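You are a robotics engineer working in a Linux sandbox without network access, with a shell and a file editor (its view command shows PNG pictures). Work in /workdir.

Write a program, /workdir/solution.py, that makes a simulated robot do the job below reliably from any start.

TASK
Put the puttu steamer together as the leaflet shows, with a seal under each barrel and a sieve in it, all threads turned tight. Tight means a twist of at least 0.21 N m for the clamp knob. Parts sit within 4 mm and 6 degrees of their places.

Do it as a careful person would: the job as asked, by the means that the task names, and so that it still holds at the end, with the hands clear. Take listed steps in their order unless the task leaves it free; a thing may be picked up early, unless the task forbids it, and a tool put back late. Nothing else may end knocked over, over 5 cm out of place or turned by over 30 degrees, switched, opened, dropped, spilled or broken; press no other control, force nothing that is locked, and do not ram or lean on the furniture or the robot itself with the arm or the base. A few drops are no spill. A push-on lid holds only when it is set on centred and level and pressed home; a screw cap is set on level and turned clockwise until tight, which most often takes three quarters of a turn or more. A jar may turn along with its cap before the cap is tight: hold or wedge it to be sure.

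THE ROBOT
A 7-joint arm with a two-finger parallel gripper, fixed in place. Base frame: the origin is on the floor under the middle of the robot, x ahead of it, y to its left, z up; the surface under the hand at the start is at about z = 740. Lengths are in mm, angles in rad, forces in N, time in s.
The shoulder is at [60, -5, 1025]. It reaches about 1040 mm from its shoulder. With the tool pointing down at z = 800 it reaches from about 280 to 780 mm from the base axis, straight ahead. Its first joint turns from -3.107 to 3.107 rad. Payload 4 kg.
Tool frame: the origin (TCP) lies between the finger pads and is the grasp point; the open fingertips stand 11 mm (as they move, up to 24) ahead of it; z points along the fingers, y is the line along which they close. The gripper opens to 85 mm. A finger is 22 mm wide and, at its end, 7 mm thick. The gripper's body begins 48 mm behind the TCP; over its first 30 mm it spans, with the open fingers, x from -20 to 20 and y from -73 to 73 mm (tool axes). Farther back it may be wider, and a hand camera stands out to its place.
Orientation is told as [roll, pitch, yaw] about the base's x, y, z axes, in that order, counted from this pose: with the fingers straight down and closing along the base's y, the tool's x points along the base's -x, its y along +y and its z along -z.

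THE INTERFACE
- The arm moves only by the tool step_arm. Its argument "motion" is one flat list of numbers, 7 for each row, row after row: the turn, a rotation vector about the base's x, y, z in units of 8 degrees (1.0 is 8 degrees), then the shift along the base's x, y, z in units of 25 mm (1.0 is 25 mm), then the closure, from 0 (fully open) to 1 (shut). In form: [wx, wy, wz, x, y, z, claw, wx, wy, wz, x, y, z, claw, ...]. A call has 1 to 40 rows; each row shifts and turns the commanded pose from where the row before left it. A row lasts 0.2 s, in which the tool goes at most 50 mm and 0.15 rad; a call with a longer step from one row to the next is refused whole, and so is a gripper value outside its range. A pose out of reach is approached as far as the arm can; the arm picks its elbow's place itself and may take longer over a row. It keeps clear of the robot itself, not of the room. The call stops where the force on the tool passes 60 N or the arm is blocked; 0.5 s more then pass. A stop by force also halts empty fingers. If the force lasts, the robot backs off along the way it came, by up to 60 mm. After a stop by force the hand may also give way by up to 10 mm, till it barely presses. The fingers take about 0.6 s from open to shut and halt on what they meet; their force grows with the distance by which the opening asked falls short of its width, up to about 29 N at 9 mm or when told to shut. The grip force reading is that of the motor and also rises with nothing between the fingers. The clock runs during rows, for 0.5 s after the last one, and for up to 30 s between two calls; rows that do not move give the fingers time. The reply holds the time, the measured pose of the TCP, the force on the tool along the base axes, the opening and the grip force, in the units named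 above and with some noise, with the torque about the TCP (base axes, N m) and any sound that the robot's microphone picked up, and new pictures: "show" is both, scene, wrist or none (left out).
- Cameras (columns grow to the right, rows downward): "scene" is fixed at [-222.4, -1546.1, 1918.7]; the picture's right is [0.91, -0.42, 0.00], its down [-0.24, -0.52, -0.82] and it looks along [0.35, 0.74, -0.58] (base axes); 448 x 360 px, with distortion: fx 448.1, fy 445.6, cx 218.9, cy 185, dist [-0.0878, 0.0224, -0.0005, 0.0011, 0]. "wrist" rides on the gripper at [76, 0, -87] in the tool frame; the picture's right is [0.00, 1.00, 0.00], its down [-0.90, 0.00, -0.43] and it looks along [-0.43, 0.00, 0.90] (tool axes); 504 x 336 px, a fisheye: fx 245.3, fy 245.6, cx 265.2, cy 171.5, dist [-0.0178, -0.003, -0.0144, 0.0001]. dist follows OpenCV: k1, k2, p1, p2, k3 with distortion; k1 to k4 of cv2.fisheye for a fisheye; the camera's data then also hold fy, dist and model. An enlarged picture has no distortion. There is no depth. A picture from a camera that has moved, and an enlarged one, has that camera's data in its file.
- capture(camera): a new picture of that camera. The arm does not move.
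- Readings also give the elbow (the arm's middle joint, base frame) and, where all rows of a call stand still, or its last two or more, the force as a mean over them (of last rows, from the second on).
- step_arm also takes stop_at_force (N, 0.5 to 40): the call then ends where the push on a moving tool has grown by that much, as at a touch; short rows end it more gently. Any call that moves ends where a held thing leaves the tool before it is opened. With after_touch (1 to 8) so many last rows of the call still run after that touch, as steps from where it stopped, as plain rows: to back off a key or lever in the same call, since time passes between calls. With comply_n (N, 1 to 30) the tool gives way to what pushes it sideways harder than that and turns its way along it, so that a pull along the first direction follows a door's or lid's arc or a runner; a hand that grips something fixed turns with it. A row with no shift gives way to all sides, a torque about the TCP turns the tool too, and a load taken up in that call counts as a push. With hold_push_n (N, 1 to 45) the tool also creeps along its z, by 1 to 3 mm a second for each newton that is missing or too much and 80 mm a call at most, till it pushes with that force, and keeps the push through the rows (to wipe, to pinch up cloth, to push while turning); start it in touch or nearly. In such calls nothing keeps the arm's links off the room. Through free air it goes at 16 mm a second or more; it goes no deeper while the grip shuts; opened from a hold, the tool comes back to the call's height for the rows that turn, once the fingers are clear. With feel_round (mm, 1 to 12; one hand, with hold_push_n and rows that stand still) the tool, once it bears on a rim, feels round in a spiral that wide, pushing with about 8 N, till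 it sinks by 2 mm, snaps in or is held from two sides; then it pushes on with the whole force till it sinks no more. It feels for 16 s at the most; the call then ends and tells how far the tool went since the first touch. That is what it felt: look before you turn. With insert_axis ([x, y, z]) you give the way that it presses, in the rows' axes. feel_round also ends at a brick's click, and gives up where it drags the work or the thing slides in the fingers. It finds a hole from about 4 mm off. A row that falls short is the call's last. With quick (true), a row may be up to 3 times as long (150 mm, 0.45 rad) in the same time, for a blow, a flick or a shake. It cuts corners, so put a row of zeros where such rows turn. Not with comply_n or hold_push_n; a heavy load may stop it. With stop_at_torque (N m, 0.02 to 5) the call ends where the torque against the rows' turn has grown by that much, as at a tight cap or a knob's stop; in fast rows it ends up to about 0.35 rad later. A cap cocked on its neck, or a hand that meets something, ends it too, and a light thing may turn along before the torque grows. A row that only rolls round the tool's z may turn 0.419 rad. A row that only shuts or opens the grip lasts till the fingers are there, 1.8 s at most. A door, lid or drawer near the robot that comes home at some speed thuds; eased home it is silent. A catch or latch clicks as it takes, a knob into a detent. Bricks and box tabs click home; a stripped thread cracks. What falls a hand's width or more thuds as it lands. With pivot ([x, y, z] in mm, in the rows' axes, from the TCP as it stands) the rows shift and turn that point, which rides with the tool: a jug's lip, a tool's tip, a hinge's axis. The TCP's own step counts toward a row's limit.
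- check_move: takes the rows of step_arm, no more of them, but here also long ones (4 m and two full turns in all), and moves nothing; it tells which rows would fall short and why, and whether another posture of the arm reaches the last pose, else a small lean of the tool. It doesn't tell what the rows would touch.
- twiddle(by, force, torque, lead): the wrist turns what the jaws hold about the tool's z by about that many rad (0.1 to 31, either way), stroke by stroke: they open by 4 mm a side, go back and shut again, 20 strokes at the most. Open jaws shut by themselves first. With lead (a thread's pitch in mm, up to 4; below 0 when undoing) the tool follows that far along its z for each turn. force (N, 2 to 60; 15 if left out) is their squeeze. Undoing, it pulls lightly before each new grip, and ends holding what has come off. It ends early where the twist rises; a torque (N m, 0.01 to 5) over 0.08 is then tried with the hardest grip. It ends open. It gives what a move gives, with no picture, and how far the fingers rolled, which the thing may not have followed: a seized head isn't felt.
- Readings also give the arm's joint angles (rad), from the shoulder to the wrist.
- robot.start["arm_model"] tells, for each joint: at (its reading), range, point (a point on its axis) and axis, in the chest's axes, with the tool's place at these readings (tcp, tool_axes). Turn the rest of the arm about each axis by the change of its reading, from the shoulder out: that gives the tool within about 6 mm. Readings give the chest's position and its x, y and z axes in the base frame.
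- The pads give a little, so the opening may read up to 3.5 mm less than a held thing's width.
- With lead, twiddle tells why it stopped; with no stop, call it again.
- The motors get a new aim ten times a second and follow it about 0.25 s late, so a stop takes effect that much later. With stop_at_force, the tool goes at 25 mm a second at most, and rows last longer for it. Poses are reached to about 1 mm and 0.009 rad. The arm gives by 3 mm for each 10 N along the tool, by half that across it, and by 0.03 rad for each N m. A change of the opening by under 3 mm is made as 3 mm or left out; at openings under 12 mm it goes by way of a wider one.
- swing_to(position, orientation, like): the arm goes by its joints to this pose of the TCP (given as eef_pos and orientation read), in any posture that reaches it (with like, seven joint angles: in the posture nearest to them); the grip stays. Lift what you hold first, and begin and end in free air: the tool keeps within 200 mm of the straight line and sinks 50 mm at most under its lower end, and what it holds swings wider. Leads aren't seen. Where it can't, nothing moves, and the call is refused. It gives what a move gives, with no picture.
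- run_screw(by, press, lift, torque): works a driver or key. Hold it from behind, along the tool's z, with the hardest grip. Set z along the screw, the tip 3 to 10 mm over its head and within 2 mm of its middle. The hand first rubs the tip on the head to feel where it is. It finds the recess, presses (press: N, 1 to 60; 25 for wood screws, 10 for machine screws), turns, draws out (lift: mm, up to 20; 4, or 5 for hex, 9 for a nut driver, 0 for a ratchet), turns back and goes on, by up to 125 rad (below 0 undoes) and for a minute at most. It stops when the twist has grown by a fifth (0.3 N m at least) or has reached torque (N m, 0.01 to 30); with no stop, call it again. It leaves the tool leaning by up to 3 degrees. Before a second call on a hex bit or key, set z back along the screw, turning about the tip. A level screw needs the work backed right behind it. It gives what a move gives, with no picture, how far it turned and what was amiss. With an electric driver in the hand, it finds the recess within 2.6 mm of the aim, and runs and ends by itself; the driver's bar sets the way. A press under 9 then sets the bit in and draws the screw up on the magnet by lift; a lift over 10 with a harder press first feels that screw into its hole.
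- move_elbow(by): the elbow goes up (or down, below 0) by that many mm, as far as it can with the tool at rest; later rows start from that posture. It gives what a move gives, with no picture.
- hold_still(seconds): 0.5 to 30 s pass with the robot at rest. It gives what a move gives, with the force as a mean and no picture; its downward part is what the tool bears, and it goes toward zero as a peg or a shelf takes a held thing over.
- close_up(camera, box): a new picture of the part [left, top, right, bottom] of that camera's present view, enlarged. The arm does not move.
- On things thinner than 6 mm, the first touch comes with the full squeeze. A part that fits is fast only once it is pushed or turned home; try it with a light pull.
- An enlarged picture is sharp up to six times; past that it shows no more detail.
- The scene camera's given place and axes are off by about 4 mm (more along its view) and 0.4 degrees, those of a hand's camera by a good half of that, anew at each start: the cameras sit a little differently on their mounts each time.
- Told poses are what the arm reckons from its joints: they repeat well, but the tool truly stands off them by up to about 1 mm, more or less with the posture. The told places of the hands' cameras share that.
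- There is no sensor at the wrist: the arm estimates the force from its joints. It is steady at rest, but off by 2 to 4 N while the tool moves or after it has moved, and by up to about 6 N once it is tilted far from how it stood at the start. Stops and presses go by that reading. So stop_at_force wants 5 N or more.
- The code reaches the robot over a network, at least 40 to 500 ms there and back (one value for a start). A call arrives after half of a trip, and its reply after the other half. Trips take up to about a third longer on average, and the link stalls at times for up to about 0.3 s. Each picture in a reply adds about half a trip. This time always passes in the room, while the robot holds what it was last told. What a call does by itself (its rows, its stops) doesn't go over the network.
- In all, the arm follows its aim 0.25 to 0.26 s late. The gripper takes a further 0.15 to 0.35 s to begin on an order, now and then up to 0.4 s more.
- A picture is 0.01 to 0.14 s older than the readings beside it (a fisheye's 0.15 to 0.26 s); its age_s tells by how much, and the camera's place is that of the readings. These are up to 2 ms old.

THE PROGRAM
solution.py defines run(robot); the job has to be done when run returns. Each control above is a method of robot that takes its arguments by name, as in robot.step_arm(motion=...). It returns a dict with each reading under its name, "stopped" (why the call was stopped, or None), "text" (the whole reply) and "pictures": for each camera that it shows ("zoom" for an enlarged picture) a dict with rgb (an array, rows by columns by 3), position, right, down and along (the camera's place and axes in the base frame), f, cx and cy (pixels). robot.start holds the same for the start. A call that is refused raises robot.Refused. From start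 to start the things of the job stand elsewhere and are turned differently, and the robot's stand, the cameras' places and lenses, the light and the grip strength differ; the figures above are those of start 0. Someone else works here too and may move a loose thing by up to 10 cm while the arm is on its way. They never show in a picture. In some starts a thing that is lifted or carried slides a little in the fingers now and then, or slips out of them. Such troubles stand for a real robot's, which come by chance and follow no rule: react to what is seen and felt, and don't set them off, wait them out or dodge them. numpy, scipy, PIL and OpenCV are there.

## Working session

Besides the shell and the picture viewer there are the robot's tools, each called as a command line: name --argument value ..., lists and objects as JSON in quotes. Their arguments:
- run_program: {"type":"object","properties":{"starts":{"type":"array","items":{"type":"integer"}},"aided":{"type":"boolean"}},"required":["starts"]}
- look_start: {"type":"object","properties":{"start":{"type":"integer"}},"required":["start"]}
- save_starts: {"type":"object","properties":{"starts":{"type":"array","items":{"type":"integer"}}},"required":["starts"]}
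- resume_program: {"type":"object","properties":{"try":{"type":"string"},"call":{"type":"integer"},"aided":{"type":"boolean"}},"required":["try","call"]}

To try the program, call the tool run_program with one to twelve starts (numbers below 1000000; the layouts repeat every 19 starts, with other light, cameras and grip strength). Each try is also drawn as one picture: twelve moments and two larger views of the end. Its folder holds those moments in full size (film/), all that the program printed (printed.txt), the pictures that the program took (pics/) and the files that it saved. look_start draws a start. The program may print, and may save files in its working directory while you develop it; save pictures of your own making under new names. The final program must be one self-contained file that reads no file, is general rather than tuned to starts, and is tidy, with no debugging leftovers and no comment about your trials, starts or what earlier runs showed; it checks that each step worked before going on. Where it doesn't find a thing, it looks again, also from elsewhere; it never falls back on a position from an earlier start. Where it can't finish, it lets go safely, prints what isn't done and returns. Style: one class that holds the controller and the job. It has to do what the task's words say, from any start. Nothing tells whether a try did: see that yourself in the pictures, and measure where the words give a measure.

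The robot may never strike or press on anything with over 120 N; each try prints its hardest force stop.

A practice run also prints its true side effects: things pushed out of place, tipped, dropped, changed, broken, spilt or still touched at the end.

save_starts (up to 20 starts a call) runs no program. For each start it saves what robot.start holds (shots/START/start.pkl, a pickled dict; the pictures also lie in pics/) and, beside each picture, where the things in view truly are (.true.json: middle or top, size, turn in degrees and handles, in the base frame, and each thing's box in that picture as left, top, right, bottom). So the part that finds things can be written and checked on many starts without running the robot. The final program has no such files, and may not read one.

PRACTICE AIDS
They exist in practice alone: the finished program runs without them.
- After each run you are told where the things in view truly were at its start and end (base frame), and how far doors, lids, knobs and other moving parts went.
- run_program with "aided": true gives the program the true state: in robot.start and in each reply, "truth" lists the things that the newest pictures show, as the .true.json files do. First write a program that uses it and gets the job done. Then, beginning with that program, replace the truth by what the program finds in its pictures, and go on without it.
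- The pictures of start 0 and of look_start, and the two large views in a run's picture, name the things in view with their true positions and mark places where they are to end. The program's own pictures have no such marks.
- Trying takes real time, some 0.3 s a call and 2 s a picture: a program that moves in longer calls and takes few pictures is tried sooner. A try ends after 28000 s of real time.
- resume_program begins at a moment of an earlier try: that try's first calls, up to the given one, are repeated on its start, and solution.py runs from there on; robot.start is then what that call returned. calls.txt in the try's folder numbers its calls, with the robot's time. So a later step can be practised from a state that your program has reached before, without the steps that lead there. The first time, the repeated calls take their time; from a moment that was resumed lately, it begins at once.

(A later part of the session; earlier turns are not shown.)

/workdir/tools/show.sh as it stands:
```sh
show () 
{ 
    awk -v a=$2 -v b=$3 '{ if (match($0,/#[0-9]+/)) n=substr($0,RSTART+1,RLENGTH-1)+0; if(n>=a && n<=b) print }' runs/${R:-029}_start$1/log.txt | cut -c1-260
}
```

```bash
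cd /workdir; . tools/show.sh; R=031 show 13 0 100
```

```text
resume (np.float64(0.20099999999987495), '/workdir/runs/029_start13/state657.pkl')
PLAN_GRASP #0 t0 ('sieve', 481, array([3.14, 0.  ]), 0)
  #1 t1159.5 rows2  p[427.4, -71.5, 1035.7] F[0.7, 1.3, -0.4] T0.01 w58.9 j7 -0.105 e[127, -52, 1437] ['mean force: [0.67, 1.29, -0.31]']
  #2 t1164.2 rows17  p[306.2, -413.6, 906.4] F[0.5, 0.0, 0.6] T0.08 w31.9 j7 -0.059 e[151, -199, 1384] ['mean force: [0.3, 0.32, 0.92]']
FIT 001_pick_sieve #3 share 0.91 at [ 305.05 -413.4   740.  ] d [-1.2   0.35  0.  ] [0. 0. 0.] err [0.05 0.6  0.  ]
  #4 t1165.9 rows3  p[305.1, -413.6, 880.0] F[1.1, -0.2, 1.6] T-0.01 w31.9 j7 -0.068 e[157, -209, 1377] ['mean force: [0.52, 0.08, 1.08]']
  #5 t1167.8 rows6 {'stop_at_force': 9} p[305.0, -413.5, 854.8] F[-0.3, 0.3, 1.3] T0.14 w31.9 j7 -0.072 e[164, -221, 1368] 
  #6 t1169.1 rows1  p[305.1, -413.6, 855.1] F[-0.3, 0.3, 1.5] T0.15 w12.7 j7 -0.07 e[164, -220, 1368] ['mean force: [-0.27, 0.32, 1.32]']
  #7 t1170.8 rows5  p[305.0, -413.6, 867.7] F[-0.2, -0.3, -1.9] T-0.18 w12.7 j7 -0.068 e[161, -214, 1373] ['mean force: [-0.31, -0.18, -1.89]']
PLAN_PLACING #7 t1170.8 [ 3.14 -0.  ]
  #8 t1173.8 rows24  p[364.9, -303.9, 933.6] F[-1.2, 0.5, -0.4] T0.06 w0.0 j7 -0.096 e[154, -139, 1410] ['stopped in row 10: the held thing left the tool; the commanded pose is now the measured one']
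PRINT the sieve left the fingers
  #9 t1175.2 rows1  p[365.1, -304.1, 933.1] F[0.0, 0.2, 1.0] T0.0 w8.1 j7 -0.094 e[155, -140, 1410] ['mean force: [0.0, 0.14, 0.69]']
  #10 t1176.3 rows2  p[365.1, -304.1, 933.1] F[0.1, 0.2, 0.9] T0.0 w8.1 j7 -0.094 e[155, -140, 1410] ['mean force: [0.03, 0.11, 0.93]']
  #11 t1177.4 rows2  p[365.1, -304.1, 933.1] F[0.0, 0.1, 0.9] T0.0 w8.1 j7 -0.094 e[155, -140, 1410] ['mean force: [0.03, 0.11, 0.92]']
  #12 t1180.9 rows14  p[386.4, -81.6, 1112.9] F[-0.3, -0.9, -0.5] T0.01 w84.9 j7 0.15 e[-5, 55, 1437] ['mean force: [-0.28, -0.78, -0.43]']
  #14 t1184.0 rows11  p[341.3, 173.9, 1115.8] F[0.7, -1.7, 1.0] T0.26 w84.9 j7 0.267 e[-28, 32, 1435] ['mean force: [0.28, -1.0, 0.71]']
  #16 t1187.2 rows11  p[552.5, 339.7, 1108.7] F[-1.0, -0.5, -1.0] T0.0 w84.9 j7 -0.342 e[257, 12, 1396] ['mean force: [-0.73, -0.19, -0.74]']
  #18 t1191.4 rows16  p[678.2, 20.3, 1108.5] F[-1.2, 0.2, -0.3] T-0.04 w84.9 j7 -0.272 e[246, -78, 1394] ['mean force: [-0.97, -0.08, -0.05]']
  #20 t1195.5 rows16  p[595.2, -310.6, 1108.3] F[-1.0, -0.7, -0.5] T0.12 w84.9 j7 -0.202 e[183, -145, 1400] ['mean force: [-1.1, -0.85, -0.25]']
  #22 t1199.7 rows16  p[333.8, -532.0, 1108.5] F[-0.8, -0.2, 0.2] T0.09 w84.9 j7 -0.126 e[95, -157, 1414] ['mean force: [-0.7, -0.11, 0.44]']
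  #24 t1202.9 rows11  p[225.9, -286.3, 1115.5] F[-0.1, -1.5, 0.0] T-0.03 w84.9 j7 0.096 e[47, 67, 1440] ['mean force: [-0.06, -0.88, -0.09]']
DETECT #25 t1202.9 (None, array([ 453.17, -118.45,  740.  ,    0.  ,    0.  ,    3.12]), [], [('lid', 311, -686), ('lid', 441, -674), ('lid', 384, -534), ('sie', 514, -536), ('sie', 359, -324), ('sie', 656, -421)])
SUSPECTS #25 t1202.9 [array([ 358.75, -323.75,  740.  ]), array([926.25, 271.25, 740.  ])]
  #26 t1207.4 rows11  p[386.2, -353.2, 911.9] F[-1.4, 0.3, 0.2] T-0.04 w84.9 j7 -0.23 e[158, -204, 1380] ['mean force: [-0.83, 0.13, 0.17]']
  #28 t1212.4 rows20  p[374.2, -273.5, 939.3] F[0.6, 0.2, 0.3] T-0.04 w84.9 j7 1.464 e[92, -225, 1379] ['mean force: [0.55, -0.1, 0.19]']
  #30 t1213.8 rows2  p[374.2, -273.5, 939.3] F[0.5, 0.1, 0.4] T-0.04 w84.9 j7 1.464 e[92, -225, 1379] ['mean force: [0.58, 0.18, 0.28]']
ELBOW #31 t1216.0 [142.0, -139.0, 1413.2] [374.3, -273.1, 939.2] [-0.998, 0.4, -0.386, 1.761, 0.173, 1.016, 1.824] None
  #32 t1222.1 rows27  p[332.5, -425.5, 914.2] F[-1.0, 1.2, -0.2] T-0.1 w84.9 j7 -0.489 e[226, -237, 1331] ['mean force: [-0.9, 1.2, 0.01]']
  #34 t1225.7 rows13  p[319.6, -332.5, 911.7] F[-0.6, -0.9, -0.7] T0.0 w84.9 j7 -1.637 e[240, -84, 1396] ['mean force: [-0.43, -0.82, -0.6]']
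MATCH_STRAY #35 t1225.7 ('sieve', 4, 'score 0.99', array([ 356.36, -323.94,  792.  ]), 0, [([357.0, -324.0, 792.0], 0)])
  #36 t1233.1 rows25  p[439.3, -114.3, 1004.4] F[0.3, -0.8, -0.2] T0.09 w84.9 j7 0.024 e[71, -6, 1445] ['mean force: [0.34, -0.69, -0.09]']
FIT 002_locate_deck_deck #37 share 0.47 at [ 453.03 -117.68  824.  ] d [-0.14  0.77  0.  ] [0.   0.   0.09] err [0.12 0.92 0.  ]
PLAN_GRASP #37 t1233.1 ('sieve', 439, array([3.14, 0.  ]), 0)
  #38 t1235.2 rows2  p[439.3, -114.3, 1004.4] F[0.3, -0.7, -0.1] T0.08 w84.9 j7 0.024 e[71, -6, 1445] ['mean force: [0.34, -0.65, -0.09]']
  #39 t1238.7 rows14  p[356.0, -324.0, 905.5] F[-0.2, -0.1, 0.6] T0.01 w32.5 j7 0.248 e[230, -101, 1396] ['mean force: [-0.09, 0.13, 0.18]']
FIT 003_pick_sieve #40 share 0.92 at [ 357.31 -323.75  740.  ] d [0.94 0.18 0.  ] [0. 0. 0.] err [0.31 0.25 0.  ]
  #41 t1240.3 rows3  p[357.4, -323.6, 880.2] F[-0.6, 0.1, 0.5] T0.07 w32.5 j7 0.267 e[241, -110, 1388] ['mean force: [-0.29, 0.2, 0.29]']
  #42 t1242.2 rows6 {'stop_at_force': 9} p[357.4, -324.1, 854.9] F[0.1, 0.8, 1.1] T0.12 w32.5 j7 0.288 e[252, -121, 1379] 
  #43 t1243.5 rows1  p[357.5, -324.2, 855.1] F[0.3, 1.0, 1.1] T0.12 w12.7 j7 0.288 e[252, -121, 1379] ['mean force: [0.24, 0.9, 1.19]']
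  #44 t1245.1 rows5  p[357.2, -324.4, 867.1] F[-1.0, 0.9, -1.6] T-0.15 w12.7 j7 0.278 e[247, -116, 1384] ['mean force: [-0.88, 0.98, -1.42]']
PLAN_PLACING #44 t1245.1 [ 3.14 -0.  ]
  #45 t1250.6 rows22  p[386.6, -146.3, 1111.4] F[-0.8, 0.0, -1.0] T0.06 w12.7 j7 0.045 e[104, -12, 1443] ['mean force: [-0.57, 0.03, -0.75]']
FIT 004_sight_seat_barrel #46 share 0.68 at [ 423.84 -163.66  836.6 ] d [-1.38 -0.45  0.  ] [0. 0. 0.] err [-0.16  1.34  0.1 ]
FIT 005_measure_load_sieve #47 share 0.85 at [ 386.16 -145.61  995.73] d [0.04 0.35 2.43] [0. 0. 0.] err [ 0.16  0.39 -0.27]
  #48 t1252.8 rows4  p[424.3, -164.0, 1110.6] F[-1.4, 1.3, 0.6] T0.07 w12.7 j7 0.079 e[146, -21, 1436] ['mean force: [-0.95, 0.91, 0.47]']
  #49 t1254.0 rows3  p[424.3, -164.3, 1093.9] F[-0.4, 0.6, 0.6] T0.02 w12.7 j7 0.08 e[148, -21, 1436] ['mean force: [-0.3, 0.34, 0.55]']
  #50 t1256.5 rows9 {'stop_at_force': 6} p[424.3, -164.4, 1078.7] F[-1.1, -0.1, 0.6] T0.06 w12.7 j7 0.082 e[150, -22, 1435] 
  #51 t1261.2 rows20 {'stop_at_force': 6} p[424.6, -164.1, 987.4] F[0.4, 1.1, 0.7] T0.08 w12.7 j7 0.106 e[176, -28, 1428] 
INSERT #51 t1261.2 ('sieve', np.float64(131.7), array([0.12, 0.34]))
  #52 t1262.3 rows1  p[424.6, -164.2, 987.7] F[0.1, 1.1, 1.4] T0.08 w20.8 j7 0.106 e[175, -28, 1429] ['mean force: [0.23, 1.12, 1.18]']
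  #53 t1263.6 rows3  p[424.6, -164.0, 1011.5] F[0.1, 0.6, -1.0] T-0.12 w21.7 j7 0.098 e[166, -25, 1431] ['mean force: [0.02, 0.58, -0.72]']
  #54 t1266.1 rows5  p[425.9, -164.8, 1039.5] F[-1.0, 0.7, -0.3] T-0.09 w84.9 j7 0.087 e[157, -23, 1434] ['mean force: [-1.02, 0.81, -0.29]']
FIT 006_sits_sieve #55 share 0.36 at [ 424.32 -163.56  858.5 ] d [0.48 0.1  0.  ] [0. 0. 0.] err [-0.68  0.44 -0.5 ]
INSTALL #55 t1266.1 ('sieve',)
PLAN_GRASP #55 t1266.1 ('sieve', 702, array([3.14, 0.2 ]), 0)
  #56 t1267.6 rows2  p[425.9, -164.8, 1039.5] F[-1.1, 0.8, -0.4] T-0.08 w84.9 j7 0.087 e[157, -23, 1434] ['mean force: [-1.13, 0.74, -0.41]']
  #57 t1272.7 rows18  p[511.6, -534.1, 907.1] F[-0.2, 1.0, 0.3] T0.09 w32.5 j7 0.185 e[313, -224, 1276] ['mean force: [-0.35, 0.57, 0.7]']
FIT 007_pick_sieve #58 share 0.85 at [ 512.58 -537.76  740.  ] d [-1.17 -1.51  0.  ] [0. 0. 0.] err [-0.42  0.24  0.  ]
  #59 t1274.4 rows3  p[510.2, -535.1, 881.5] F[-1.5, 0.0, 1.1] T-0.04 w32.5 j7 0.197 e[317, -227, 1269] ['mean force: [-0.89, 0.21, 0.25]']
  #60 t1276.2 rows6 {'stop_at_force': 9} p[510.3, -534.7, 856.3] F[-1.1, 0.2, 2.4] T0.09 w32.5 j7 0.208 e[321, -231, 1261] 
  #61 t1277.7 rows1  p[510.3, -534.8, 856.6] F[-1.0, 0.2, 2.7] T0.09 w12.7 j7 0.208 e[321, -231, 1261] ['mean force: [-1.09, 0.18, 2.44]']
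  #62 t1279.4 rows5  p[509.7, -535.4, 868.9] F[-0.6, -0.6, -2.0] T-0.1 w12.7 j7 0.202 e[318, -229, 1265] ['mean force: [-0.65, -0.58, -1.79]']
PLAN_PLACING #62 t1279.4 [3.14 0.2 ]
  #63 t1286.9 rows32  p[458.7, -106.4, 1112.3] F[-0.2, -1.4, 0.0] T-0.02 w12.7 j7 0.024 e[99, -7, 1444] ['mean force: [-0.23, -1.15, -0.14]']
FIT 008_sight_seat_barrel #64 share 0.74 at [ 506.38 -119.02  836.6 ] d [ 0.02 -0.01  0.  ] [0. 0. 0.] err [-0.62  0.98  0.1 ]
FIT 009_measure_load_sieve #65 share 0.88 at [ 462.55 -107.22  995.79] d [0.59 0.07 3.1 ] [0. 0. 0.] err [-0.45  0.78 -0.21]
  #66 t1289.0 rows4  p[502.2, -118.6, 1112.5] F[-0.6, 1.1, -0.4] T-0.05 w12.7 j7 0.065 e[143, -10, 1437] ['mean force: [-0.47, 0.62, -0.38]']
  #67 t1290.3 rows3  p[502.4, -118.5, 1095.2] F[0.1, 0.5, 0.8] T0.05 w12.7 j7 0.066 e[145, -10, 1437] ['mean force: [0.18, 0.28, 0.58]']
  #68 t1292.8 rows9 {'stop_at_force': 6} p[502.6, -118.5, 1079.4] F[-0.3, 0.3, 0.6] T0.08 w12.7 j7 0.068 e[148, -11, 1436] 
  #69 t1297.5 rows20 {'stop_at_force': 6} p[502.2, -118.5, 988.2] F[-1.0, 0.7, 0.8] T0.18 w12.7 j7 0.096 e[175, -14, 1429] 
INSERT #69 t1297.5 ('sieve', np.float64(131.7), array([ 0.01, -0.35]))
  #70 t1299.1 rows1  p[502.5, -118.4, 988.9] F[-0.4, 0.5, 1.7] T0.15 w20.5 j7 0.096 e[175, -14, 1429] ['mean force: [-0.67, 0.62, 1.33]']
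  #71 t1300.3 rows3  p[502.1, -118.6, 1012.6] F[0.1, 0.1, -1.0] T-0.17 w20.8 j7 0.086 e[165, -13, 1432] ['mean force: [-0.16, 0.05, -0.65]']
  #72 t1303.0 rows6  p[508.3, -119.4, 1039.4] F[-0.7, 1.8, -0.6] T-0.12 w84.9 j7 0.091 e[215, -20, 1415] ['mean force: [-0.66, 1.75, -0.34]']
FIT 010_sits_sieve #73 share 0.39 at [ 506.29 -119.29  858.5 ] d [-0.1  -0.27  0.  ] [0. 0. 0.] err [ 0.29 -0.29 -0.5 ]
INSTALL #73 t1303.0 ('sieve',)
PLAN_GRASP #73 t1303.0 ('sieve', 730, array([3.14, 0.3 ]), 0)
  #74 t1304.4 rows2  p[508.2, -119.4, 1039.4] F[-0.7, 1.9, -0.7] T-0.12 w84.9 j7 0.091 e[215, -20, 1415] ['mean force: [-0.6, 1.85, -0.64]']
  #75 t1309.3 rows18  p[652.8, -418.7, 908.1] F[-0.3, -0.6, 1.2] T0.07 w32.5 j7 0.159 e[353, -161, 1280] ['mean force: [-0.29, -0.52, 1.03]']
FIT 011_pick_sieve #76 share 0.83 at [ 656.78 -421.13  740.  ] d [0.53 0.12 0.  ] [0. 0. 0.] err [-0.22 -0.13  0.  ]
  #77 t1311.0 rows3  p[653.3, -418.1, 882.1] F[-0.3, -0.6, 0.1] T0.12 w32.5 j7 0.168 e[358, -164, 1273] ['mean force: [-0.28, -0.01, 0.1]']
  #78 t1312.9 rows6 {'stop_at_force': 9} p[653.0, -418.7, 856.7] F[-0.4, -0.8, 2.1] T0.18 w32.5 j7 0.178 e[363, -167, 1264] 
  #79 t1314.2 rows1  p[653.1, -418.9, 857.8] F[-0.5, -0.2, 1.5] T0.06 w12.7 j7 0.178 e[363, -167, 1265] ['mean force: [-0.36, -0.41, 1.48]']
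  #80 t1315.9 rows5  p[653.0, -418.4, 869.7] F[-0.3, -0.5, -2.2] T-0.06 w12.7 j7 0.173 e[360, -165, 1269] ['mean force: [-0.48, -0.49, -2.18]']
PLAN_PLACING #80 t1315.9 [3.14 0.3 ]
  #81 t1323.4 rows32  p[377.3, -61.1, 1113.8] F[0.7, -0.6, 0.3] T-0.02 w12.7 j7 -0.061 e[-22, -6, 1437] ['mean force: [0.68, -0.55, -0.01]']
FIT 012_sight_seat_barrel #82 share 0.76 at [426.68 -70.6  836.6 ] d [-0.84  0.24  0.  ] [0. 0. 0.] err [-0.32  1.4   0.1 ]
FIT 013_measure_load_sieve #83 share 0.64 at [381.81 -61.84 995.83] d [0.58 0.26 2.84] [0. 0. 0.] err [-0.19  0.16 -0.17]
  #84 t1325.5 rows4  p[422.5, -70.5, 1113.1] F[-2.2, 0.3, -0.4] T0.01 w12.7 j7 -0.026 e[25, -6, 1444] ['mean force: [-1.87, 0.35, -0.35]']
  #85 t1326.8 rows3  p[421.6, -70.0, 1096.8] F[0.4, 0.3, 0.3] T0.01 w12.7 j7 -0.026 e[26, -6, 1444] ['mean force: [0.35, 0.08, 0.31]']
  #86 t1329.3 rows9 {'stop_at_force': 6} p[422.3, -70.2, 1081.6] F[-0.4, 0.4, 1.6] T0.15 w12.7 j7 -0.024 e[30, -6, 1444] 
  #87 t1334.0 rows20 {'stop_at_force': 6} p[422.7, -69.8, 989.9] F[-1.3, 0.1, 1.0] T0.18 w12.7 j7 0.0 e[67, -6, 1446] 
INSERT #87 t1334.0 ('sieve', np.float64(131.9), array([0.53, 0.05]))
  #88 t1335.3 rows1  p[422.7, -69.8, 989.9] F[-1.3, 0.2, 1.4] T0.18 w20.8 j7 0.0 e[67, -6, 1446] ['mean force: [-1.34, 0.14, 1.26]']
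  #89 t1336.6 rows3  p[421.7, -69.8, 1014.3] F[-0.3, -0.3, -0.2] T-0.14 w20.8 j7 -0.01 e[53, -5, 1446] ['mean force: [-0.44, -0.01, -0.09]']
  #90 t1339.5 rows7  p[429.1, -71.4, 1039.4] F[-1.3, 0.6, 0.0] T-0.1 w85.2 j7 0.045 e[133, -7, 1439] ['mean force: [-1.36, 0.64, 0.1]']
FIT 014_sits_sieve #91 share 0.40 at [426.68 -71.15 858.5 ] d [ 0.   -0.55  0.  ] [0. 0. 0.] err [-0.32 -0.15 -0.5 ]
INSTALL #91 t1339.5 ('sieve',)
PLAN_GRASP #91 t1339.5 ('lid', 624, array([3.14, 0.  ]), 0)
  #92 t1340.9 rows2  p[429.1, -71.4, 1039.4] F[-1.4, 0.6, 0.0] T-0.1 w85.2 j7 0.045 e[133, -7, 1439] ['mean force: [-1.3, 0.53, 0.02]']
  #93 t1347.2 rows25  p[383.6, -533.9, 832.3] F[-0.6, -0.1, 0.0] T0.0 w34.1 j7 0.243 e[290, -259, 1263] ['mean force: [-0.16, 0.26, -0.31]']
FIT 015_pick_lid #94 share 0.76 at [ 380.47 -536.05  740.  ] d [-3.28 -2.3   0.  ] [0. 0. 0.] err [ 0.47  0.95 -0.5 ]
  #95 t1348.9 rows3  p[381.1, -535.5, 806.8] F[-0.4, -0.4, 0.1] T0.05 w34.1 j7 0.257 e[293, -266, 1253] ['mean force: [-0.69, -0.05, -0.11]']
  #96 t1351.0 rows7 {'stop_at_force': 9} p[381.4, -536.3, 781.2] F[-0.5, 0.2, 1.1] T0.0 w34.1 j7 0.264 e[297, -273, 1240] 
  #97 t1352.3 rows1  p[381.3, -536.3, 781.2] F[-0.1, 0.2, 1.0] T0.01 w16.1 j7 0.258 e[297, -273, 1240] ['mean force: [-0.25, 0.21, 1.22]']
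  #98 t1354.0 rows5  p[381.5, -536.0, 793.3] F[-0.8, 0.4, -3.2] T-0.16 w16.1 j7 0.253 e[295, -270, 1246] ['mean force: [-0.84, 0.54, -2.95]']
PLAN_PLACING #98 t1354.0 [3.14 0.  ]
  #99 t1360.6 rows29  p[381.7, -143.7, 1037.4] F[0.6, -0.8, -0.1] T-0.04 w16.1 j7 0.045 e[112, -12, 1442] ['mean force: [0.39, -0.56, -0.11]']
FIT 016_sight_seat_barrel #100 share 0.89 at [ 424.16 -163.81  836.6 ] d [-1.06 -0.61  0.  ] [0. 0. 0.] err [0.16 1.19 0.1 ]
```

View /workdir/runs/031_start13/film.png

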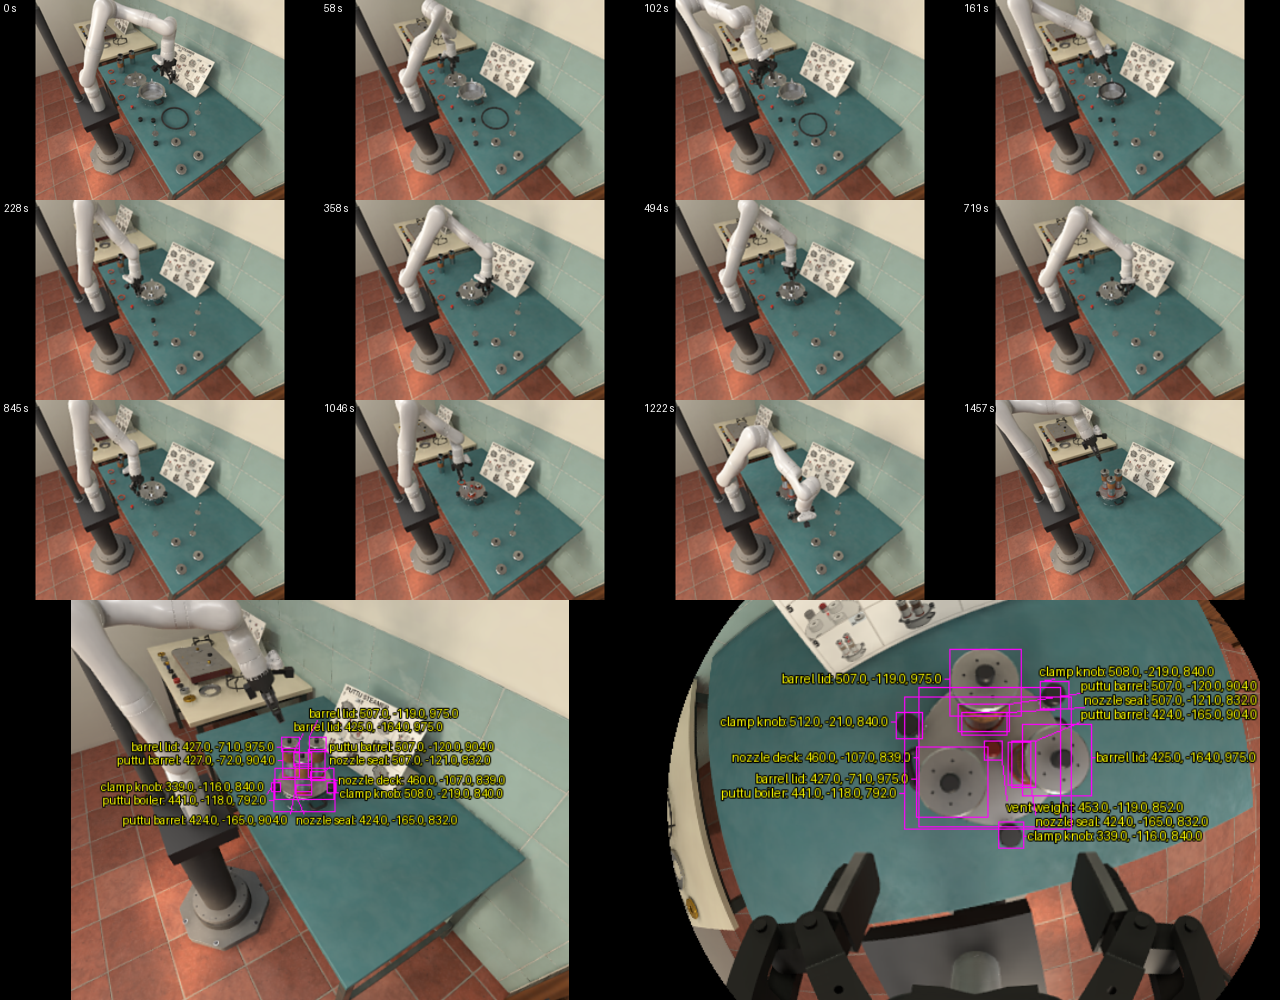

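resume_program --try "runs/029_start9" --call 681 --aided true

```text
start 9: the program ran to its end; ended at 1485 s after 77 calls; force stops 0; side effects: none; picture: runs/032_start9/film.png
truly, at the start (base frame, mm): boiler gasket middle [456.0, -381.0, 744.0], turned 5.0 degrees; nozzle deck middle [476.0, 155.0, 755.0], turned -90.0 degrees; vent weight middle [267.0, -236.0, 756.0], turned -1.0 degrees; nozzle seal middle [267.0, 79.0, 744.0], turned 177.0 degrees; puttu barrel middle [610.0, 347.0, 808.0], turned 88.0 degrees; barrel sieve middle [497.0, -582.0, 792.0], turned 28.0 degrees; barrel lid middle [241.0, -402.0, 756.0], turned 6.0 degrees; nozzle seal middle [403.0, 448.0, 744.0], turned 94.0 degrees; puttu barrel middle [669.0, 193.0, 808.0], turned -150.0 degrees; barrel sieve middle [582.0, -646.0, 792.0], turned -87.0 degrees; barrel lid middle [283.0, -562.0, 756.0], turned 18.0 degrees; nozzle seal middle [375.0, 348.0, 744.0], turned 108.0 degrees; puttu barrel middle [657.0, 98.0, 808.0], turned 104.0 degrees; barrel sieve middle [378.0, -545.0, 792.0], turned -1.0 degrees; barrel lid middle [266.0, -709.0, 756.0], turned -159.0 degrees; clamp knob middle [284.0, -171.0, 751.0], turned -157.0 degrees
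truly, at the end (base frame, mm): nozzle deck middle [453.0, -122.0, 839.0], turned 146.0 degrees; vent weight middle [445.0, -133.0, 852.0], turned 6.0 degrees; nozzle seal middle [416.0, -178.0, 832.0], turned 94.0 degrees; puttu barrel middle [421.0, -85.0, 904.0], turned 43.0 degrees; barrel lid middle [415.0, -178.0, 975.0], turned 46.0 degrees; nozzle seal middle [422.0, -84.0, 832.0], turned 27.0 degrees; puttu barrel middle [498.0, -137.0, 904.0], turned 175.0 degrees; barrel lid middle [497.0, -136.0, 975.0], turned 61.0 degrees; nozzle seal middle [500.0, -136.0, 832.0], turned 40.0 degrees; puttu barrel middle [415.0, -177.0, 904.0], turned 68.0 degrees; barrel lid middle [421.0, -85.0, 975.0], turned -99.0 degrees; clamp knob middle [495.0, -234.0, 840.0], turned -80.0 degrees; clamp knob middle [331.0, -125.0, 840.0], turned 171.0 degrees; clamp knob middle [507.0, -37.0, 840.0], turned 145.0 degrees; puttu boiler middle [432.0, -132.0, 792.0], turned -94.0 degrees
the steamer is put together
```

resume_program --try "runs/029_start6" --call 508 --aided true

```text
start 6: the program ran to its end; ended at 1506 s after 352 calls; force stops 0; side effects: none; picture: runs/033_start6/film.png
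truly, at the start (base frame, mm): boiler gasket middle [75.0, -812.0, 744.0], turned -150.0 degrees; nozzle deck middle [514.0, -225.0, 755.0], turned -135.0 degrees; vent weight middle [385.0, -5.0, 756.0], turned -88.0 degrees; nozzle seal middle [593.0, -9.0, 744.0], turned 130.0 degrees; puttu barrel middle [691.0, 50.0, 808.0], turned 152.0 degrees; barrel sieve middle [-129.0, -622.0, 792.0], turned 166.0 degrees; barrel lid middle [73.0, -461.0, 756.0], turned 175.0 degrees; nozzle seal middle [388.0, -115.0, 744.0], turned -156.0 degrees; puttu barrel middle [634.0, -115.0, 808.0], turned -8.0 degrees; barrel sieve middle [-43.0, -479.0, 792.0], turned 111.0 degrees; barrel lid middle [-206.0, -693.0, 756.0], turned 22.0 degrees; nozzle seal middle [452.0, -31.0, 744.0], turned -121.0 degrees; puttu barrel middle [755.0, -62.0, 808.0], turned 82.0 degrees; barrel sieve middle [283.0, -667.0, 792.0], turned -6.0 degrees; barrel lid middle [-85.0, -710.0, 756.0], turned -77.0 degrees; clamp knob middle [135.0, -520.0, 751.0], turned 110.0 degrees
truly, at the end (base frame, mm): nozzle deck middle [318.0, -404.0, 839.0], turned 103.0 degrees; vent weight middle [305.0, -408.0, 852.0], turned 95.0 degrees; nozzle seal middle [321.0, -355.0, 832.0], turned 102.0 degrees; puttu barrel middle [341.0, -446.0, 904.0], turned 90.0 degrees; barrel lid middle [252.0, -418.0, 975.0], turned -163.0 degrees; nozzle seal middle [253.0, -420.0, 832.0], turned -148.0 degrees; puttu barrel middle [252.0, -420.0, 904.0], turned -62.0 degrees; barrel lid middle [320.0, -356.0, 975.0], turned 79.0 degrees; nozzle seal middle [343.0, -447.0, 832.0], turned 175.0 degrees; puttu barrel middle [320.0, -355.0, 904.0], turned 34.0 degrees; barrel lid middle [342.0, -447.0, 975.0], turned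 -33.0 degrees; clamp knob middle [272.0, -516.0, 840.0], turned 136.0 degrees; clamp knob middle [415.0, -380.0, 840.0], turned -32.0 degrees; clamp knob middle [226.0, -324.0, 840.0], turned 10.0 degrees; puttu boiler middle [296.0, -398.0, 792.0], turned -136.0 degrees
the weight is not where it was
the weight left the fingers
the weight had to be set upright
the steamer is put together
```

```bash
cd /workdir; . tools/show.sh; R=033 show 6 0 130 | grep -v "mean force.*zzz" | sed "s/\['mean force[^]]*\]'\]//" | cut -c1-220
```

```text
resume (np.float64(0.3000000000000682), '/workdir/runs/029_start6/state508.pkl')
PLAN_GRASP #0 t0 ('weight', 329, array([3.14, 0.  ]), 0)
  #1 t845.9 rows2  p[297.9, -395.5, 1004.8] F[-0.1, 0.3, -1.0] T-0.03 w85.2 j7 0.298 e[153, -36, 1434] 
  #2 t851.0 rows19  p[387.7, -5.8, 834.3] F[-0.9, 0.8, 0.5] T-0.01 w40.4 j7 0.33 e[227, 51, 1408] 
FIT 001_pick_weight #3 share 0.08 at [381.11  -6.82 740.  ] d [-7.64 -0.57  0.  ] [0. 0. 0.] 
PRINT the weight is not where it was
  #4 t852.3 rows1  p[387.7, -5.8, 834.4] F[-0.9, 0.9, 0.5] T-0.01 w48.4 j7 0.33 e[227, 51, 1408] 
  #5 t853.9 rows5  p[387.9, -5.9, 911.4] F[0.4, 0.8, 0.1] T0.07 w48.4 j7 0.18 e[160, 38, 1432] 
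  #6 t854.8 rows2  p[387.9, -5.9, 911.3] F[0.4, 0.7, 0.1] T0.08 w48.4 j7 0.18 e[160, 38, 1432] 
  #7 t858.6 rows14  p[243.8, -281.6, 1114.2] F[0.6, 0.2, -1.8] T-0.13 w85.2 j7 -0.367 e[-65, -10, 1427] 
  #9 t861.4 rows11  p[384.9, -62.7, 1116.4] F[-1.1, 1.5, -1.3] T-0.1 w85.2 j7 -0.131 e[-11, -33, 1438] 
  #11 t864.2 rows11  p[652.8, -84.2, 1109.1] F[-1.0, -0.1, -2.1] T-0.01 w85.2 j7 0.208 e[224, 28, 1411] 
  #13 t868.0 rows16  p[528.3, -403.3, 1109.0] F[-1.1, 0.4, -3.1] T0.01 w85.2 j7 0.297 e[247, -62, 1397] 
  #15 t871.8 rows16  p[241.7, -590.9, 1108.7] F[-0.2, -0.4, -1.4] T-0.02 w85.2 j7 0.36 e[205, -151, 1390] 
  #17 t875.7 rows16  p[-100.3, -576.1, 1109.3] F[0.5, 0.3, -0.9] T-0.02 w85.2 j7 0.426 e[121, -197, 1392] 
  #19 t878.6 rows11  p[-12.4, -322.4, 1115.4] F[0.1, 0.8, -1.3] T-0.01 w85.2 j7 -0.375 e[-44, 71, 1426] 
DETECT #20 t878.6 (None, array([ 305.32, -408.13,  740.  ,    0.  ,    0.  ,    2.33]), [], [('sea', 389, -116), ('sea', 454, -31), ('sea', 594, -9), ('lid', 76, -464), ('lid', -81, -711), ('lid', -204, -694), ('sie', 28
SUSPECTS #20 t878.6 [array([453.75,  41.25, 740.  ])]
  #21 t886.4 rows26  p[494.0, 45.6, 911.4] F[-0.3, 2.1, 1.7] T-0.03 w85.2 j7 0.131 e[238, 47, 1403] 
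  #23 t891.0 rows20  p[429.8, 73.9, 910.8] F[0.5, 1.3, 0.9] T0.14 w85.2 j7 1.904 e[200, -5, 1422] 
  #25 t897.1 rows27  p[519.0, -41.0, 913.6] F[0.2, 2.9, 1.7] T0.15 w85.2 j7 -0.384 e[324, 8, 1352] 
  #27 t900.3 rows13  p[437.7, 4.3, 911.0] F[0.6, 0.6, 0.7] T-0.03 w85.2 j7 -1.583 e[203, 100, 1408] 
MATCH_STRAY #28 t900.3 ('weight', 4, 'score 0.98', array([450.94,  35.85, 756.  ]), 0, [([450.0, 36.0, 756.0], 0)])
  #29 t905.2 rows17  p[298.3, -395.5, 1004.2] F[0.6, -0.5, -2.0] T0.05 w85.2 j7 0.185 e[128, -49, 1437] 
FIT 002_locate_deck_deck #30 share 0.66 at [ 305.37 -408.13  824.  ] d [0.05 0.   0.  ] [ 0.    0.   -0.03] err [ 0.61 -1.01  0.  ]
PLAN_GRASP #30 t905.2 ('weight', 393, array([4.18, 0.  ]), 0)
  #31 t906.5 rows2  p[298.4, -395.5, 1004.2] F[0.6, -0.6, -2.0] T0.05 w85.2 j7 0.185 e[128, -49, 1437] 
  #32 t912.0 rows22  p[451.1, 36.2, 833.6] F[0.0, 1.0, 0.2] T0.0 w40.4 j7 0.955 e[264, -1, 1393] 
FIT 003_pick_weight #33 share 0.88 at [450.91  34.91 740.  ] d [-0.02 -0.95  0.  ] [0. 0. 0.] err [ 0.91 -1.09  0.  ]
  #34 t913.3 rows3  p[450.7, 34.9, 807.1] F[0.7, 1.3, 1.4] T0.16 w40.4 j7 0.948 e[284, 0, 1381] 
  #35 t915.2 rows7 {'stop_at_force': 9} p[451.1, 35.0, 777.1] F[0.1, 0.5, 0.8] T0.21 w40.4 j7 0.937 e[308, 3, 1365] 
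  #36 t916.5 rows1  p[451.2, 35.0, 777.2] F[0.3, 0.6, 1.0] T0.23 w21.6 j7 0.935 e[308, 3, 1365] 
  #37 t918.1 rows5  p[451.0, 35.0, 789.1] F[-0.9, 1.1, -1.0] T-0.04 w21.6 j7 0.939 e[299, 1, 1371] 
PLAN_PLACING #37 t918.1 [ 2.88 -0.  ]
  #38 t921.0 rows25  p[455.9, -144.6, 831.5] F[-0.2, 1.6, -0.4] T0.05 w0.0 j7 0.658 e[274, -58, 1382] ['stopped in row 11: the held thing left the tool; the commanded pose is now the measured one']
PRINT the weight left the fingers
  #39 t922.1 rows1  p[455.9, -144.6, 831.6] F[-0.1, 1.6, -0.2] T0.11 w8.0 j7 0.66 e[274, -58, 1382] 
  #40 t923.7 rows5  p[456.2, -144.8, 914.4] F[0.3, 1.5, 1.1] T0.01 w8.0 j7 0.621 e[224, -43, 1410] 
  #41 t924.6 rows2  p[456.1, -144.8, 914.1] F[0.3, 1.5, 1.1] T0.0 w8.0 j7 0.621 e[224, -43, 1410] 
  #42 t928.6 rows13  p[244.5, -282.1, 1113.6] F[0.0, 0.4, -1.8] T0.0 w84.8 j7 -0.145 e[-20, 37, 1436] 
  #44 t931.4 rows11  p[384.8, -62.5, 1115.7] F[0.1, 0.7, -1.5] T0.13 w84.8 j7 -0.01 e[-7, 5, 1440] 
  #46 t934.2 rows11  p[652.2, -84.5, 1109.2] F[-0.5, 1.1, -2.6] T-0.09 w84.8 j7 0.016 e[212, -24, 1416] 
  #48 t938.0 rows16  p[528.0, -403.8, 1108.7] F[-0.9, -0.5, -2.7] T0.0 w84.8 j7 0.108 e[207, -96, 1407] 
  #50 t941.9 rows16  p[241.6, -590.8, 1108.3] F[0.9, 0.3, -1.4] T0.0 w84.8 j7 0.199 e[157, -154, 1404] 
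  #52 t945.7 rows16  p[-100.0, -576.5, 1108.1] F[1.8, 0.7, -0.3] T-0.09 w84.8 j7 0.279 e[83, -172, 1408] 
  #54 t948.5 rows11  p[-12.9, -322.2, 1115.3] F[0.2, 0.6, -0.7] T0.04 w84.8 j7 -0.204 e[9, 74, 1436] 
DETECT #55 t948.5 (None, array([ 305.37, -408.13,  740.  ,    0.  ,    0.  ,    2.33]), ['barrel'], [('sea', 389, -116), ('sea', 596, -9), ('sea', 454, -31), ('lid', 76, -464), ('lid', -81, -711), ('lid', -204, -694), ('
  #56 t952.4 rows9  p[-182.3, -377.3, 1109.6] F[1.2, 0.2, 0.3] T0.0 w84.8 j7 0.019 e[53, -4, 1446] 
  #58 t955.2 rows11  p[73.2, -448.2, 1109.7] F[1.3, -1.4, -0.8] T-0.12 w84.8 j7 0.012 e[57, -7, 1446] 
  #60 t958.0 rows11  p[235.0, -268.1, 1121.3] F[-0.1, 1.1, -1.5] T0.03 w84.8 j7 -0.063 e[13, 25, 1442] 
  #62 t960.5 rows9  p[326.7, -408.1, 1109.2] F[0.0, -0.1, -2.7] T-0.09 w84.8 j7 0.068 e[94, -32, 1443] 
  #64 t963.3 rows11  p[465.1, -191.7, 1109.4] F[-0.6, -0.4, -1.9] T0.13 w84.8 j7 0.005 e[64, -7, 1446] 
  #66 t966.1 rows11  p[503.0, 70.1, 1109.3] F[-0.7, 0.9, -1.9] T0.11 w84.8 j7 0.0 e[67, -5, 1446] 
DETECT #67 t966.1 (None, array([ 305.37, -408.13,  740.  ,    0.  ,    0.  ,    2.33]), [], [('sea', 389, -116), ('sea', 594, -9), ('sea', 454, -31), ('lid', 76, -464), ('lid', -84, -711), ('lid', -204, -694), ('sie', 28
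SUSPECTS #67 t966.1 [array([446.25, -88.75, 740.  ])]
  #68 t971.6 rows11  p[485.5, -98.1, 911.7] F[0.4, 2.4, 0.4] T0.15 w84.8 j7 -0.021 e[234, -52, 1405] 
  #70 t976.0 rows19  p[434.4, -50.3, 912.1] F[-0.2, 0.5, 0.0] T-0.01 w84.8 j7 1.726 e[190, -92, 1414] 
  #72 t982.1 rows27  p[482.0, -187.9, 914.1] F[0.5, 2.5, 3.0] T0.21 w84.8 j7 -0.525 e[286, -116, 1360] 
  #74 t985.3 rows13  p[418.8, -118.4, 911.5] F[0.0, 1.4, -0.5] T-0.01 w84.8 j7 -1.78 e[208, 2, 1419] 
MATCH_STRAY #75 t985.3 ('weight', 4, 'score 0.89', array([445.99, -90.13, 751.01]), 90, [([446.0, -90.0, 751.0], 90)])
  #76 t989.7 rows14  p[297.7, -395.8, 1004.2] F[0.3, 0.2, -1.1] T0.05 w84.8 j7 0.014 e[96, -67, 1439] 
FIT 004_locate_deck_deck #77 share 0.64 at [ 305.52 -408.04  824.  ] d [0.15 0.09 0.  ] [0.   0.   0.04] err [ 0.76 -0.91  0.  ]
PLAN_RESCUE #77 t989.7 ('weight', array([ -0.22, 389.32, 767.82,   5.75,  -0.5 ,   0.  ]), 22)
  #78 t990.9 rows2  p[297.7, -395.8, 1004.3] F[0.3, 0.2, -1.0] T0.04 w84.8 j7 0.014 e[96, -67, 1439] 
  #79 t999.1 rows33  p[439.8, -84.8, 783.8] F[-0.3, -0.3, -2.4] T0.11 w38.4 j7 0.457 e[311, -102, 1347] 
  #80 t1000.7 rows5 {'stop_at_force': 9} p[440.1, -84.8, 767.7] F[-0.3, -0.1, -2.8] T0.16 w38.4 j7 0.394 e[330, -107, 1329] 
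  #81 t1002.0 rows1  p[440.2, -84.8, 767.8] F[-0.3, -0.3, -2.7] T0.14 w21.6 j7 0.394 e[330, -107, 1329] 
  #82 t1003.6 rows5  p[440.3, -84.8, 779.8] F[-0.1, 0.1, -3.7] T-0.19 w21.6 j7 0.44 e[316, -103, 1342] 
HELD #82 weight [ 0.14  0.12 -0.06] tilt 90
NEWPLACE #83 vent weight [ 621. -239.  786.] 0
  #83 t1009.5 rows24  p[613.8, -253.7, 793.7] F[-0.1, 5.4, -0.1] T-0.24 w21.6 j7 1.838 e[214, -391, 1043] 
  #84 t1013.4 rows17 {'stop_at_force': 6} p[614.0, -254.4, 763.8] F[-1.4, 5.7, 4.5] T-0.26 w21.6 j7 1.876 e[219, -390, 1022] 
  #85 t1014.5 rows1  p[614.2, -254.3, 761.9] F[-1.0, 5.3, 1.7] T-0.21 w35.6 j7 1.878 e[219, -390, 1021] 
  #86 t1016.1 rows5  p[604.2, -274.0, 774.1] F[-0.7, 6.1, 0.8] T-0.55 w35.6 j7 1.881 e[214, -392, 1026] 
SET_DOWN #86 t1016.1 [ -0.47 608.79 774.1    4.71   1.07  -0.  ]
PRINT the weight had to be set upright
  #87 t1017.2 rows1  p[604.2, -273.9, 774.1] F[-0.7, 6.0, 0.8] T-0.55 w43.6 j7 1.881 e[214, -392, 1026] 
  #88 t1019.2 rows7  p[603.9, -273.6, 909.7] F[-1.3, 6.5, -0.3] T-0.42 w43.6 j7 1.714 e[200, -387, 1111] 
  #89 t1020.3 rows3  p[604.0, -273.6, 909.5] F[-1.3, 6.5, -0.3] T-0.42 w43.6 j7 1.714 e[200, -388, 1110] 
  #90 t1021.9 rows2  p[603.9, -274.0, 910.3] F[-1.0, 6.1, -0.3] T-0.49 w85.2 j7 1.714 e[200, -387, 1111] 
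ELBOW #91 t1024.7 [287.1, -310.1, 1194.9] [604.3, -273.6, 910.3] [-0.925, 1.155, -0.106, 0.871, -0.855, 1.646, 2.135] None
  #92 t1030.1 rows24  p[243.7, -282.6, 1112.7] F[-0.1, 0.4, -2.2] T-0.01 w85.2 j7 -0.073 e[-3, 50, 1438] 
  #94 t1032.9 rows11  p[384.6, -62.9, 1115.1] F[-0.3, 0.5, -1.0] T0.03 w85.2 j7 0.047 e[-4, 19, 1440] 
  #96 t1035.7 rows11  p[652.1, -84.8, 1108.8] F[-1.0, 1.0, -1.5] T-0.06 w85.2 j7 -0.056 e[208, -44, 1416] 
  #98 t1039.5 rows16  p[528.3, -404.3, 1109.0] F[-0.4, 1.0, -2.9] T-0.09 w85.2 j7 0.021 e[190, -113, 1409] 
  #100 t1043.4 rows16  p[242.1, -590.8, 1108.6] F[-0.7, 0.4, -1.2] T0.0 w85.2 j7 0.106 e[132, -160, 1408] 
  #102 t1047.2 rows16  p[-99.7, -576.8, 1108.6] F[1.1, -0.5, -0.6] T-0.09 w85.2 j7 0.202 e[64, -164, 1412] 
  #104 t1050.0 rows11  p[-12.7, -322.8, 1116.2] F[0.8, -0.6, 0.7] T0.07 w85.2 j7 -0.119 e[34, 72, 1439] 
DETECT #105 t1050.0 (None, array([ 305.52, -408.04,  740.  ,    0.  ,    0.  ,    2.33]), [], [('sea', 389, -116), ('sea', 454, -31), ('sea', 596, -9), ('lid', 76, -464), ('lid', -81, -711), ('lid', -204, -694), ('sie', 
SUSPECTS #105 t1050.0 [array([ 626.25, -241.25,  740.  ])]
  #106 t1058.1 rows28  p[662.6, -256.4, 911.8] F[-0.7, 1.1, 0.3] T0.05 w85.2 j7 -0.024 e[371, -146, 1267] 
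  #108 t1063.8 rows25  p[621.3, -201.9, 912.3] F[0.1, 1.2, 0.1] T0.06 w85.2 j7 1.772 e[318, -185, 1301] 
  #110 t1070.8 rows32  p[612.8, -332.7, 923.6] F[0.0, 3.4, -0.4] T0.04 w85.2 j7 -0.665 e[329, -209, 1272] 
  #112 t1075.1 rows18  p[593.9, -265.3, 911.8] F[0.3, 1.4, 0.5] T0.08 w85.2 j7 -1.843 e[353, -84, 1314] 
MATCH_STRAY #113 t1075.1 ('weight', 4, 'score 1.02', array([ 622.19, -239.62,  756.  ]), 0, [([622.0, -239.0, 756.0], 0)])
  #114 t1079.9 rows17  p[298.7, -396.6, 1006.3] F[0.9, -0.4, -1.4] T0.0 w85.2 j7 -0.009 e[91, -69, 1439] 
FIT 005_locate_deck_deck #115 share 0.69 at [ 305.44 -408.16  824.  ] d [-0.08 -0.12  0.  ] [ 0.    0.   -0.02] err [ 0.68 -1.04  0.  ]
PLAN_GRASP #115 t1079.9 ('weight', 611, array([3.14, 0.  ]), 0)
  #116 t1081.2 rows2  p[298.7, -396.6, 1006.1] F[0.9, -0.3, -1.3] T0.0 w85.2 j7 -0.009 e[92, -70, 1439] 
  #117 t1085.7 rows18  p[622.0, -239.9, 834.1] F[0.4, 1.3, -0.2] T0.07 w40.4 j7 -0.103 e[351, -162, 1282] 
FIT 006_pick_weight #118 share 0.92 at [ 621.86 -239.96  740.  ] d [-0.33 -0.34  0.  ] [0. 0. 0.] err [-0.14 -0.96  0.  ]
  #119 t1087.0 rows3  p[621.9, -239.9, 808.2] F[-0.3, 1.8, -0.3] T0.01 w40.4 j7 -0.106 e[358, -165, 1271] 
  #120 t1089.1 rows8 {'stop_at_force': 9} p[621.9, -240.1, 778.9] F[0.5, 0.9, -0.4] T0.2 w40.4 j7 -0.108 e[367, -169, 1258] 
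  #121 t1090.3 rows1  p[621.9, -240.2, 779.0] F[0.4, 0.8, -0.3] T0.2 w21.6 j7 -0.108 e[367, -169, 1258] 
  #122 t1091.8 rows5  p[622.4, -239.3, 790.4] F[0.9, 1.8, -1.3] T-0.14 w21.6 j7 -0.108 e[364, -167, 1263] 
PLAN_PLACING #122 t1091.8 [ 2.88 -0.  ]
  #123 t1097.1 rows23  p[302.7, -399.9, 918.3] F[0.0, 1.6, -0.9] T0.09 w21.6 j7 -0.258 e[162, -174, 1394] 
FIT 007_sight_seat_deck #124 share 0.53 at [ 305.7 -408.1  824. ] d [0.26 0.06 0.  ] [ 0.    0.   -0.01] err [ 0.94 -0.99  0.  ]
FIT 008_measure_load_weight #125 share 0.84 at [ 302.93 -399.93  879.1 ] d [ 0.42 -0.12  2.8 ] [0. 0. 0.] err [ 0.93 -0.93 -0.9 ]
  #126 t1098.6 rows3  p[305.2, -408.0, 918.4] F[0.2, 1.4, -0.9] T0.06 w21.6 j7 -0.251 e[164, -180, 1391] 
  #127 t1099.7 rows3  p[305.0, -408.3, 900.2] F[0.3, 2.3, 0.0] T0.11 w21.6 j7 -0.251 e[169, -187, 1386] 
  #128 t1103.5 rows16 {'stop_at_force': 7} p[305.2, -408.3, 874.8] F[0.5, 3.0, 4.1] T0.27 w21.6 j7 -0.248 e[176, -198, 1378] 
INSERT #128 t1103.5 ('weight', np.float64(95.6), array([-0.17, -0.28]))
  #129 t1105.0 rows1  p[305.2, -408.3, 874.8] F[1.2, 2.0, 0.2] T0.26 w30.8 j7 -0.248 e[176, -198, 1378] 
  #130 t1106.4 rows4  p[304.8, -408.4, 911.0] F[0.1, 0.8, 0.4] T0.02 w30.8 j7 -0.246 e[167, -182, 1389] 
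```

```bash
cd /workdir; grep -h "sits" runs/03[123]_start*/log.txt | cut -c1-160; grep -h SEAL runs/033*/log.txt
```

```text
FIT 006_sits_sieve #55 share 0.36 at [ 424.32 -163.56  858.5 ] d [0.48 0.1  0.  ] [0. 0. 0.] err [-0.68  0.44 -0.5 ]
FIT 010_sits_sieve #73 share 0.39 at [ 506.29 -119.29  858.5 ] d [-0.1  -0.27  0.  ] [0. 0. 0.] err [ 0.29 -0.29 -0.5 ]
FIT 014_sits_sieve #91 share 0.40 at [426.68 -71.15 858.5 ] d [ 0.   -0.55  0.  ] [0. 0. 0.] err [-0.32 -0.15 -0.5 ]
FIT 018_sits_lid #109 share 0.75 at [ 424.57 -163.3   959.7 ] d [0.42 0.52 0.  ] [0. 0. 0.] err [0.57 0.7  0.2 ]
FIT 022_sits_lid #127 share 0.65 at [ 507.01 -119.    959.7 ] d [0.71 0.02 0.  ] [0. 0. 0.] err [0.01 0.   0.2 ]
FIT 026_sits_lid #145 share 0.76 at [426.88 -70.36 959.7 ] d [0.35 0.48 0.  ] [0. 0. 0.] err [-0.12  0.64  0.2 ]
FIT 004_sits_sieve #18 share 0.39 at [421.66 -86.57 858.5 ] d [ 1.47 -0.25  0.  ] [0. 0. 0.] err [-0.34 -1.57 -0.5 ]
FIT 008_sits_lid #36 share 0.75 at [ 414.97 -179.13  959.7 ] d [ 0.05 -0.77  0.  ] [0. 0. 0.] err [-0.03 -1.13  0.2 ]
FIT 012_sits_lid #54 share 0.77 at [ 497.57 -137.19  959.7 ] d [0.01 0.18 0.  ] [0. 0. 0.] err [ 0.57 -1.19  0.2 ]
FIT 016_sits_lid #72 share 0.76 at [421.11 -86.4  959.7 ] d [ 0.64 -0.37  0.  ] [0. 0. 0.] err [ 0.11 -1.4   0.2 ]
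FIT 009_sits_weight #132 share 0.96 at [ 304.75 -408.58  836.  ] d [-0.95 -0.47  0.  ] [0. 0. 0.] err [-0.25 -0.58  0.  ]
FIT 022_sits_barrel #201 share 0.95 at [ 252.28 -419.98  836.6 ] d [0.01 0.28 0.  ] [0. 0. 0.] err [ 0.28 -0.98  0.1 ]
FIT 026_sits_barrel #219 share 0.72 at [ 341.85 -447.18  836.6 ] d [-0.19  0.02  0.  ] [0. 0. 0.] err [ 0.85 -1.18  0.1 ]
FIT 030_sits_barrel #237 share 0.89 at [ 320.18 -355.84  836.6 ] d [-0.15  0.25  0.  ] [0. 0. 0.] err [ 0.18 -0.84  0.1 ]
FIT 034_sits_sieve #255 share 0.39 at [ 251.46 -419.49  858.5 ] d [-0.62 -0.01  0.  ] [0. 0. 0.] err [ 0.46 -0.49 -0.5 ]
FIT 038_sits_sieve #273 share 0.37 at [ 342.19 -445.85  858.5 ] d [0.55 0.84 0.  ] [0. 0. 0.] err [ 0.19 -0.85 -0.5 ]
FIT 042_sits_sieve #291 share 0.28 at [ 319.19 -356.76  858.5 ] d [-0.61 -0.58  0.  ] [0. 0. 0.] err [ 0.19 -0.76 -0.5 ]
FIT 043_sits_sieve #293 share 0.66 at [ 319.6  -356.84  858.5 ] d [-0.19 -0.67  0.  ] [0. 0. 0.] err [ 0.6  -0.84 -0.5 ]
FIT 047_sits_lid #311 share 0.73 at [ 251.9  -419.48  959.7 ] d [-0.16  0.26  0.  ] [0. 0. 0.] err [-0.1  -1.48  0.2 ]
FIT 051_sits_lid #329 share 0.79 at [ 341.95 -447.79  959.7 ] d [ 1.04 -1.13  0.  ] [0. 0. 0.] err [-0.05 -0.79  0.2 ]
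FIT 055_sits_lid #347 share 0.72 at [ 320.43 -356.54  959.7 ] d [ 0.77 -0.95  0.  ] [0. 0. 0.] err [ 0.43 -0.54  0.2 ]
SEAL -0.03999999999996362
SEAL 0.06000000000005912
SEAL -0.03999999999996362
```

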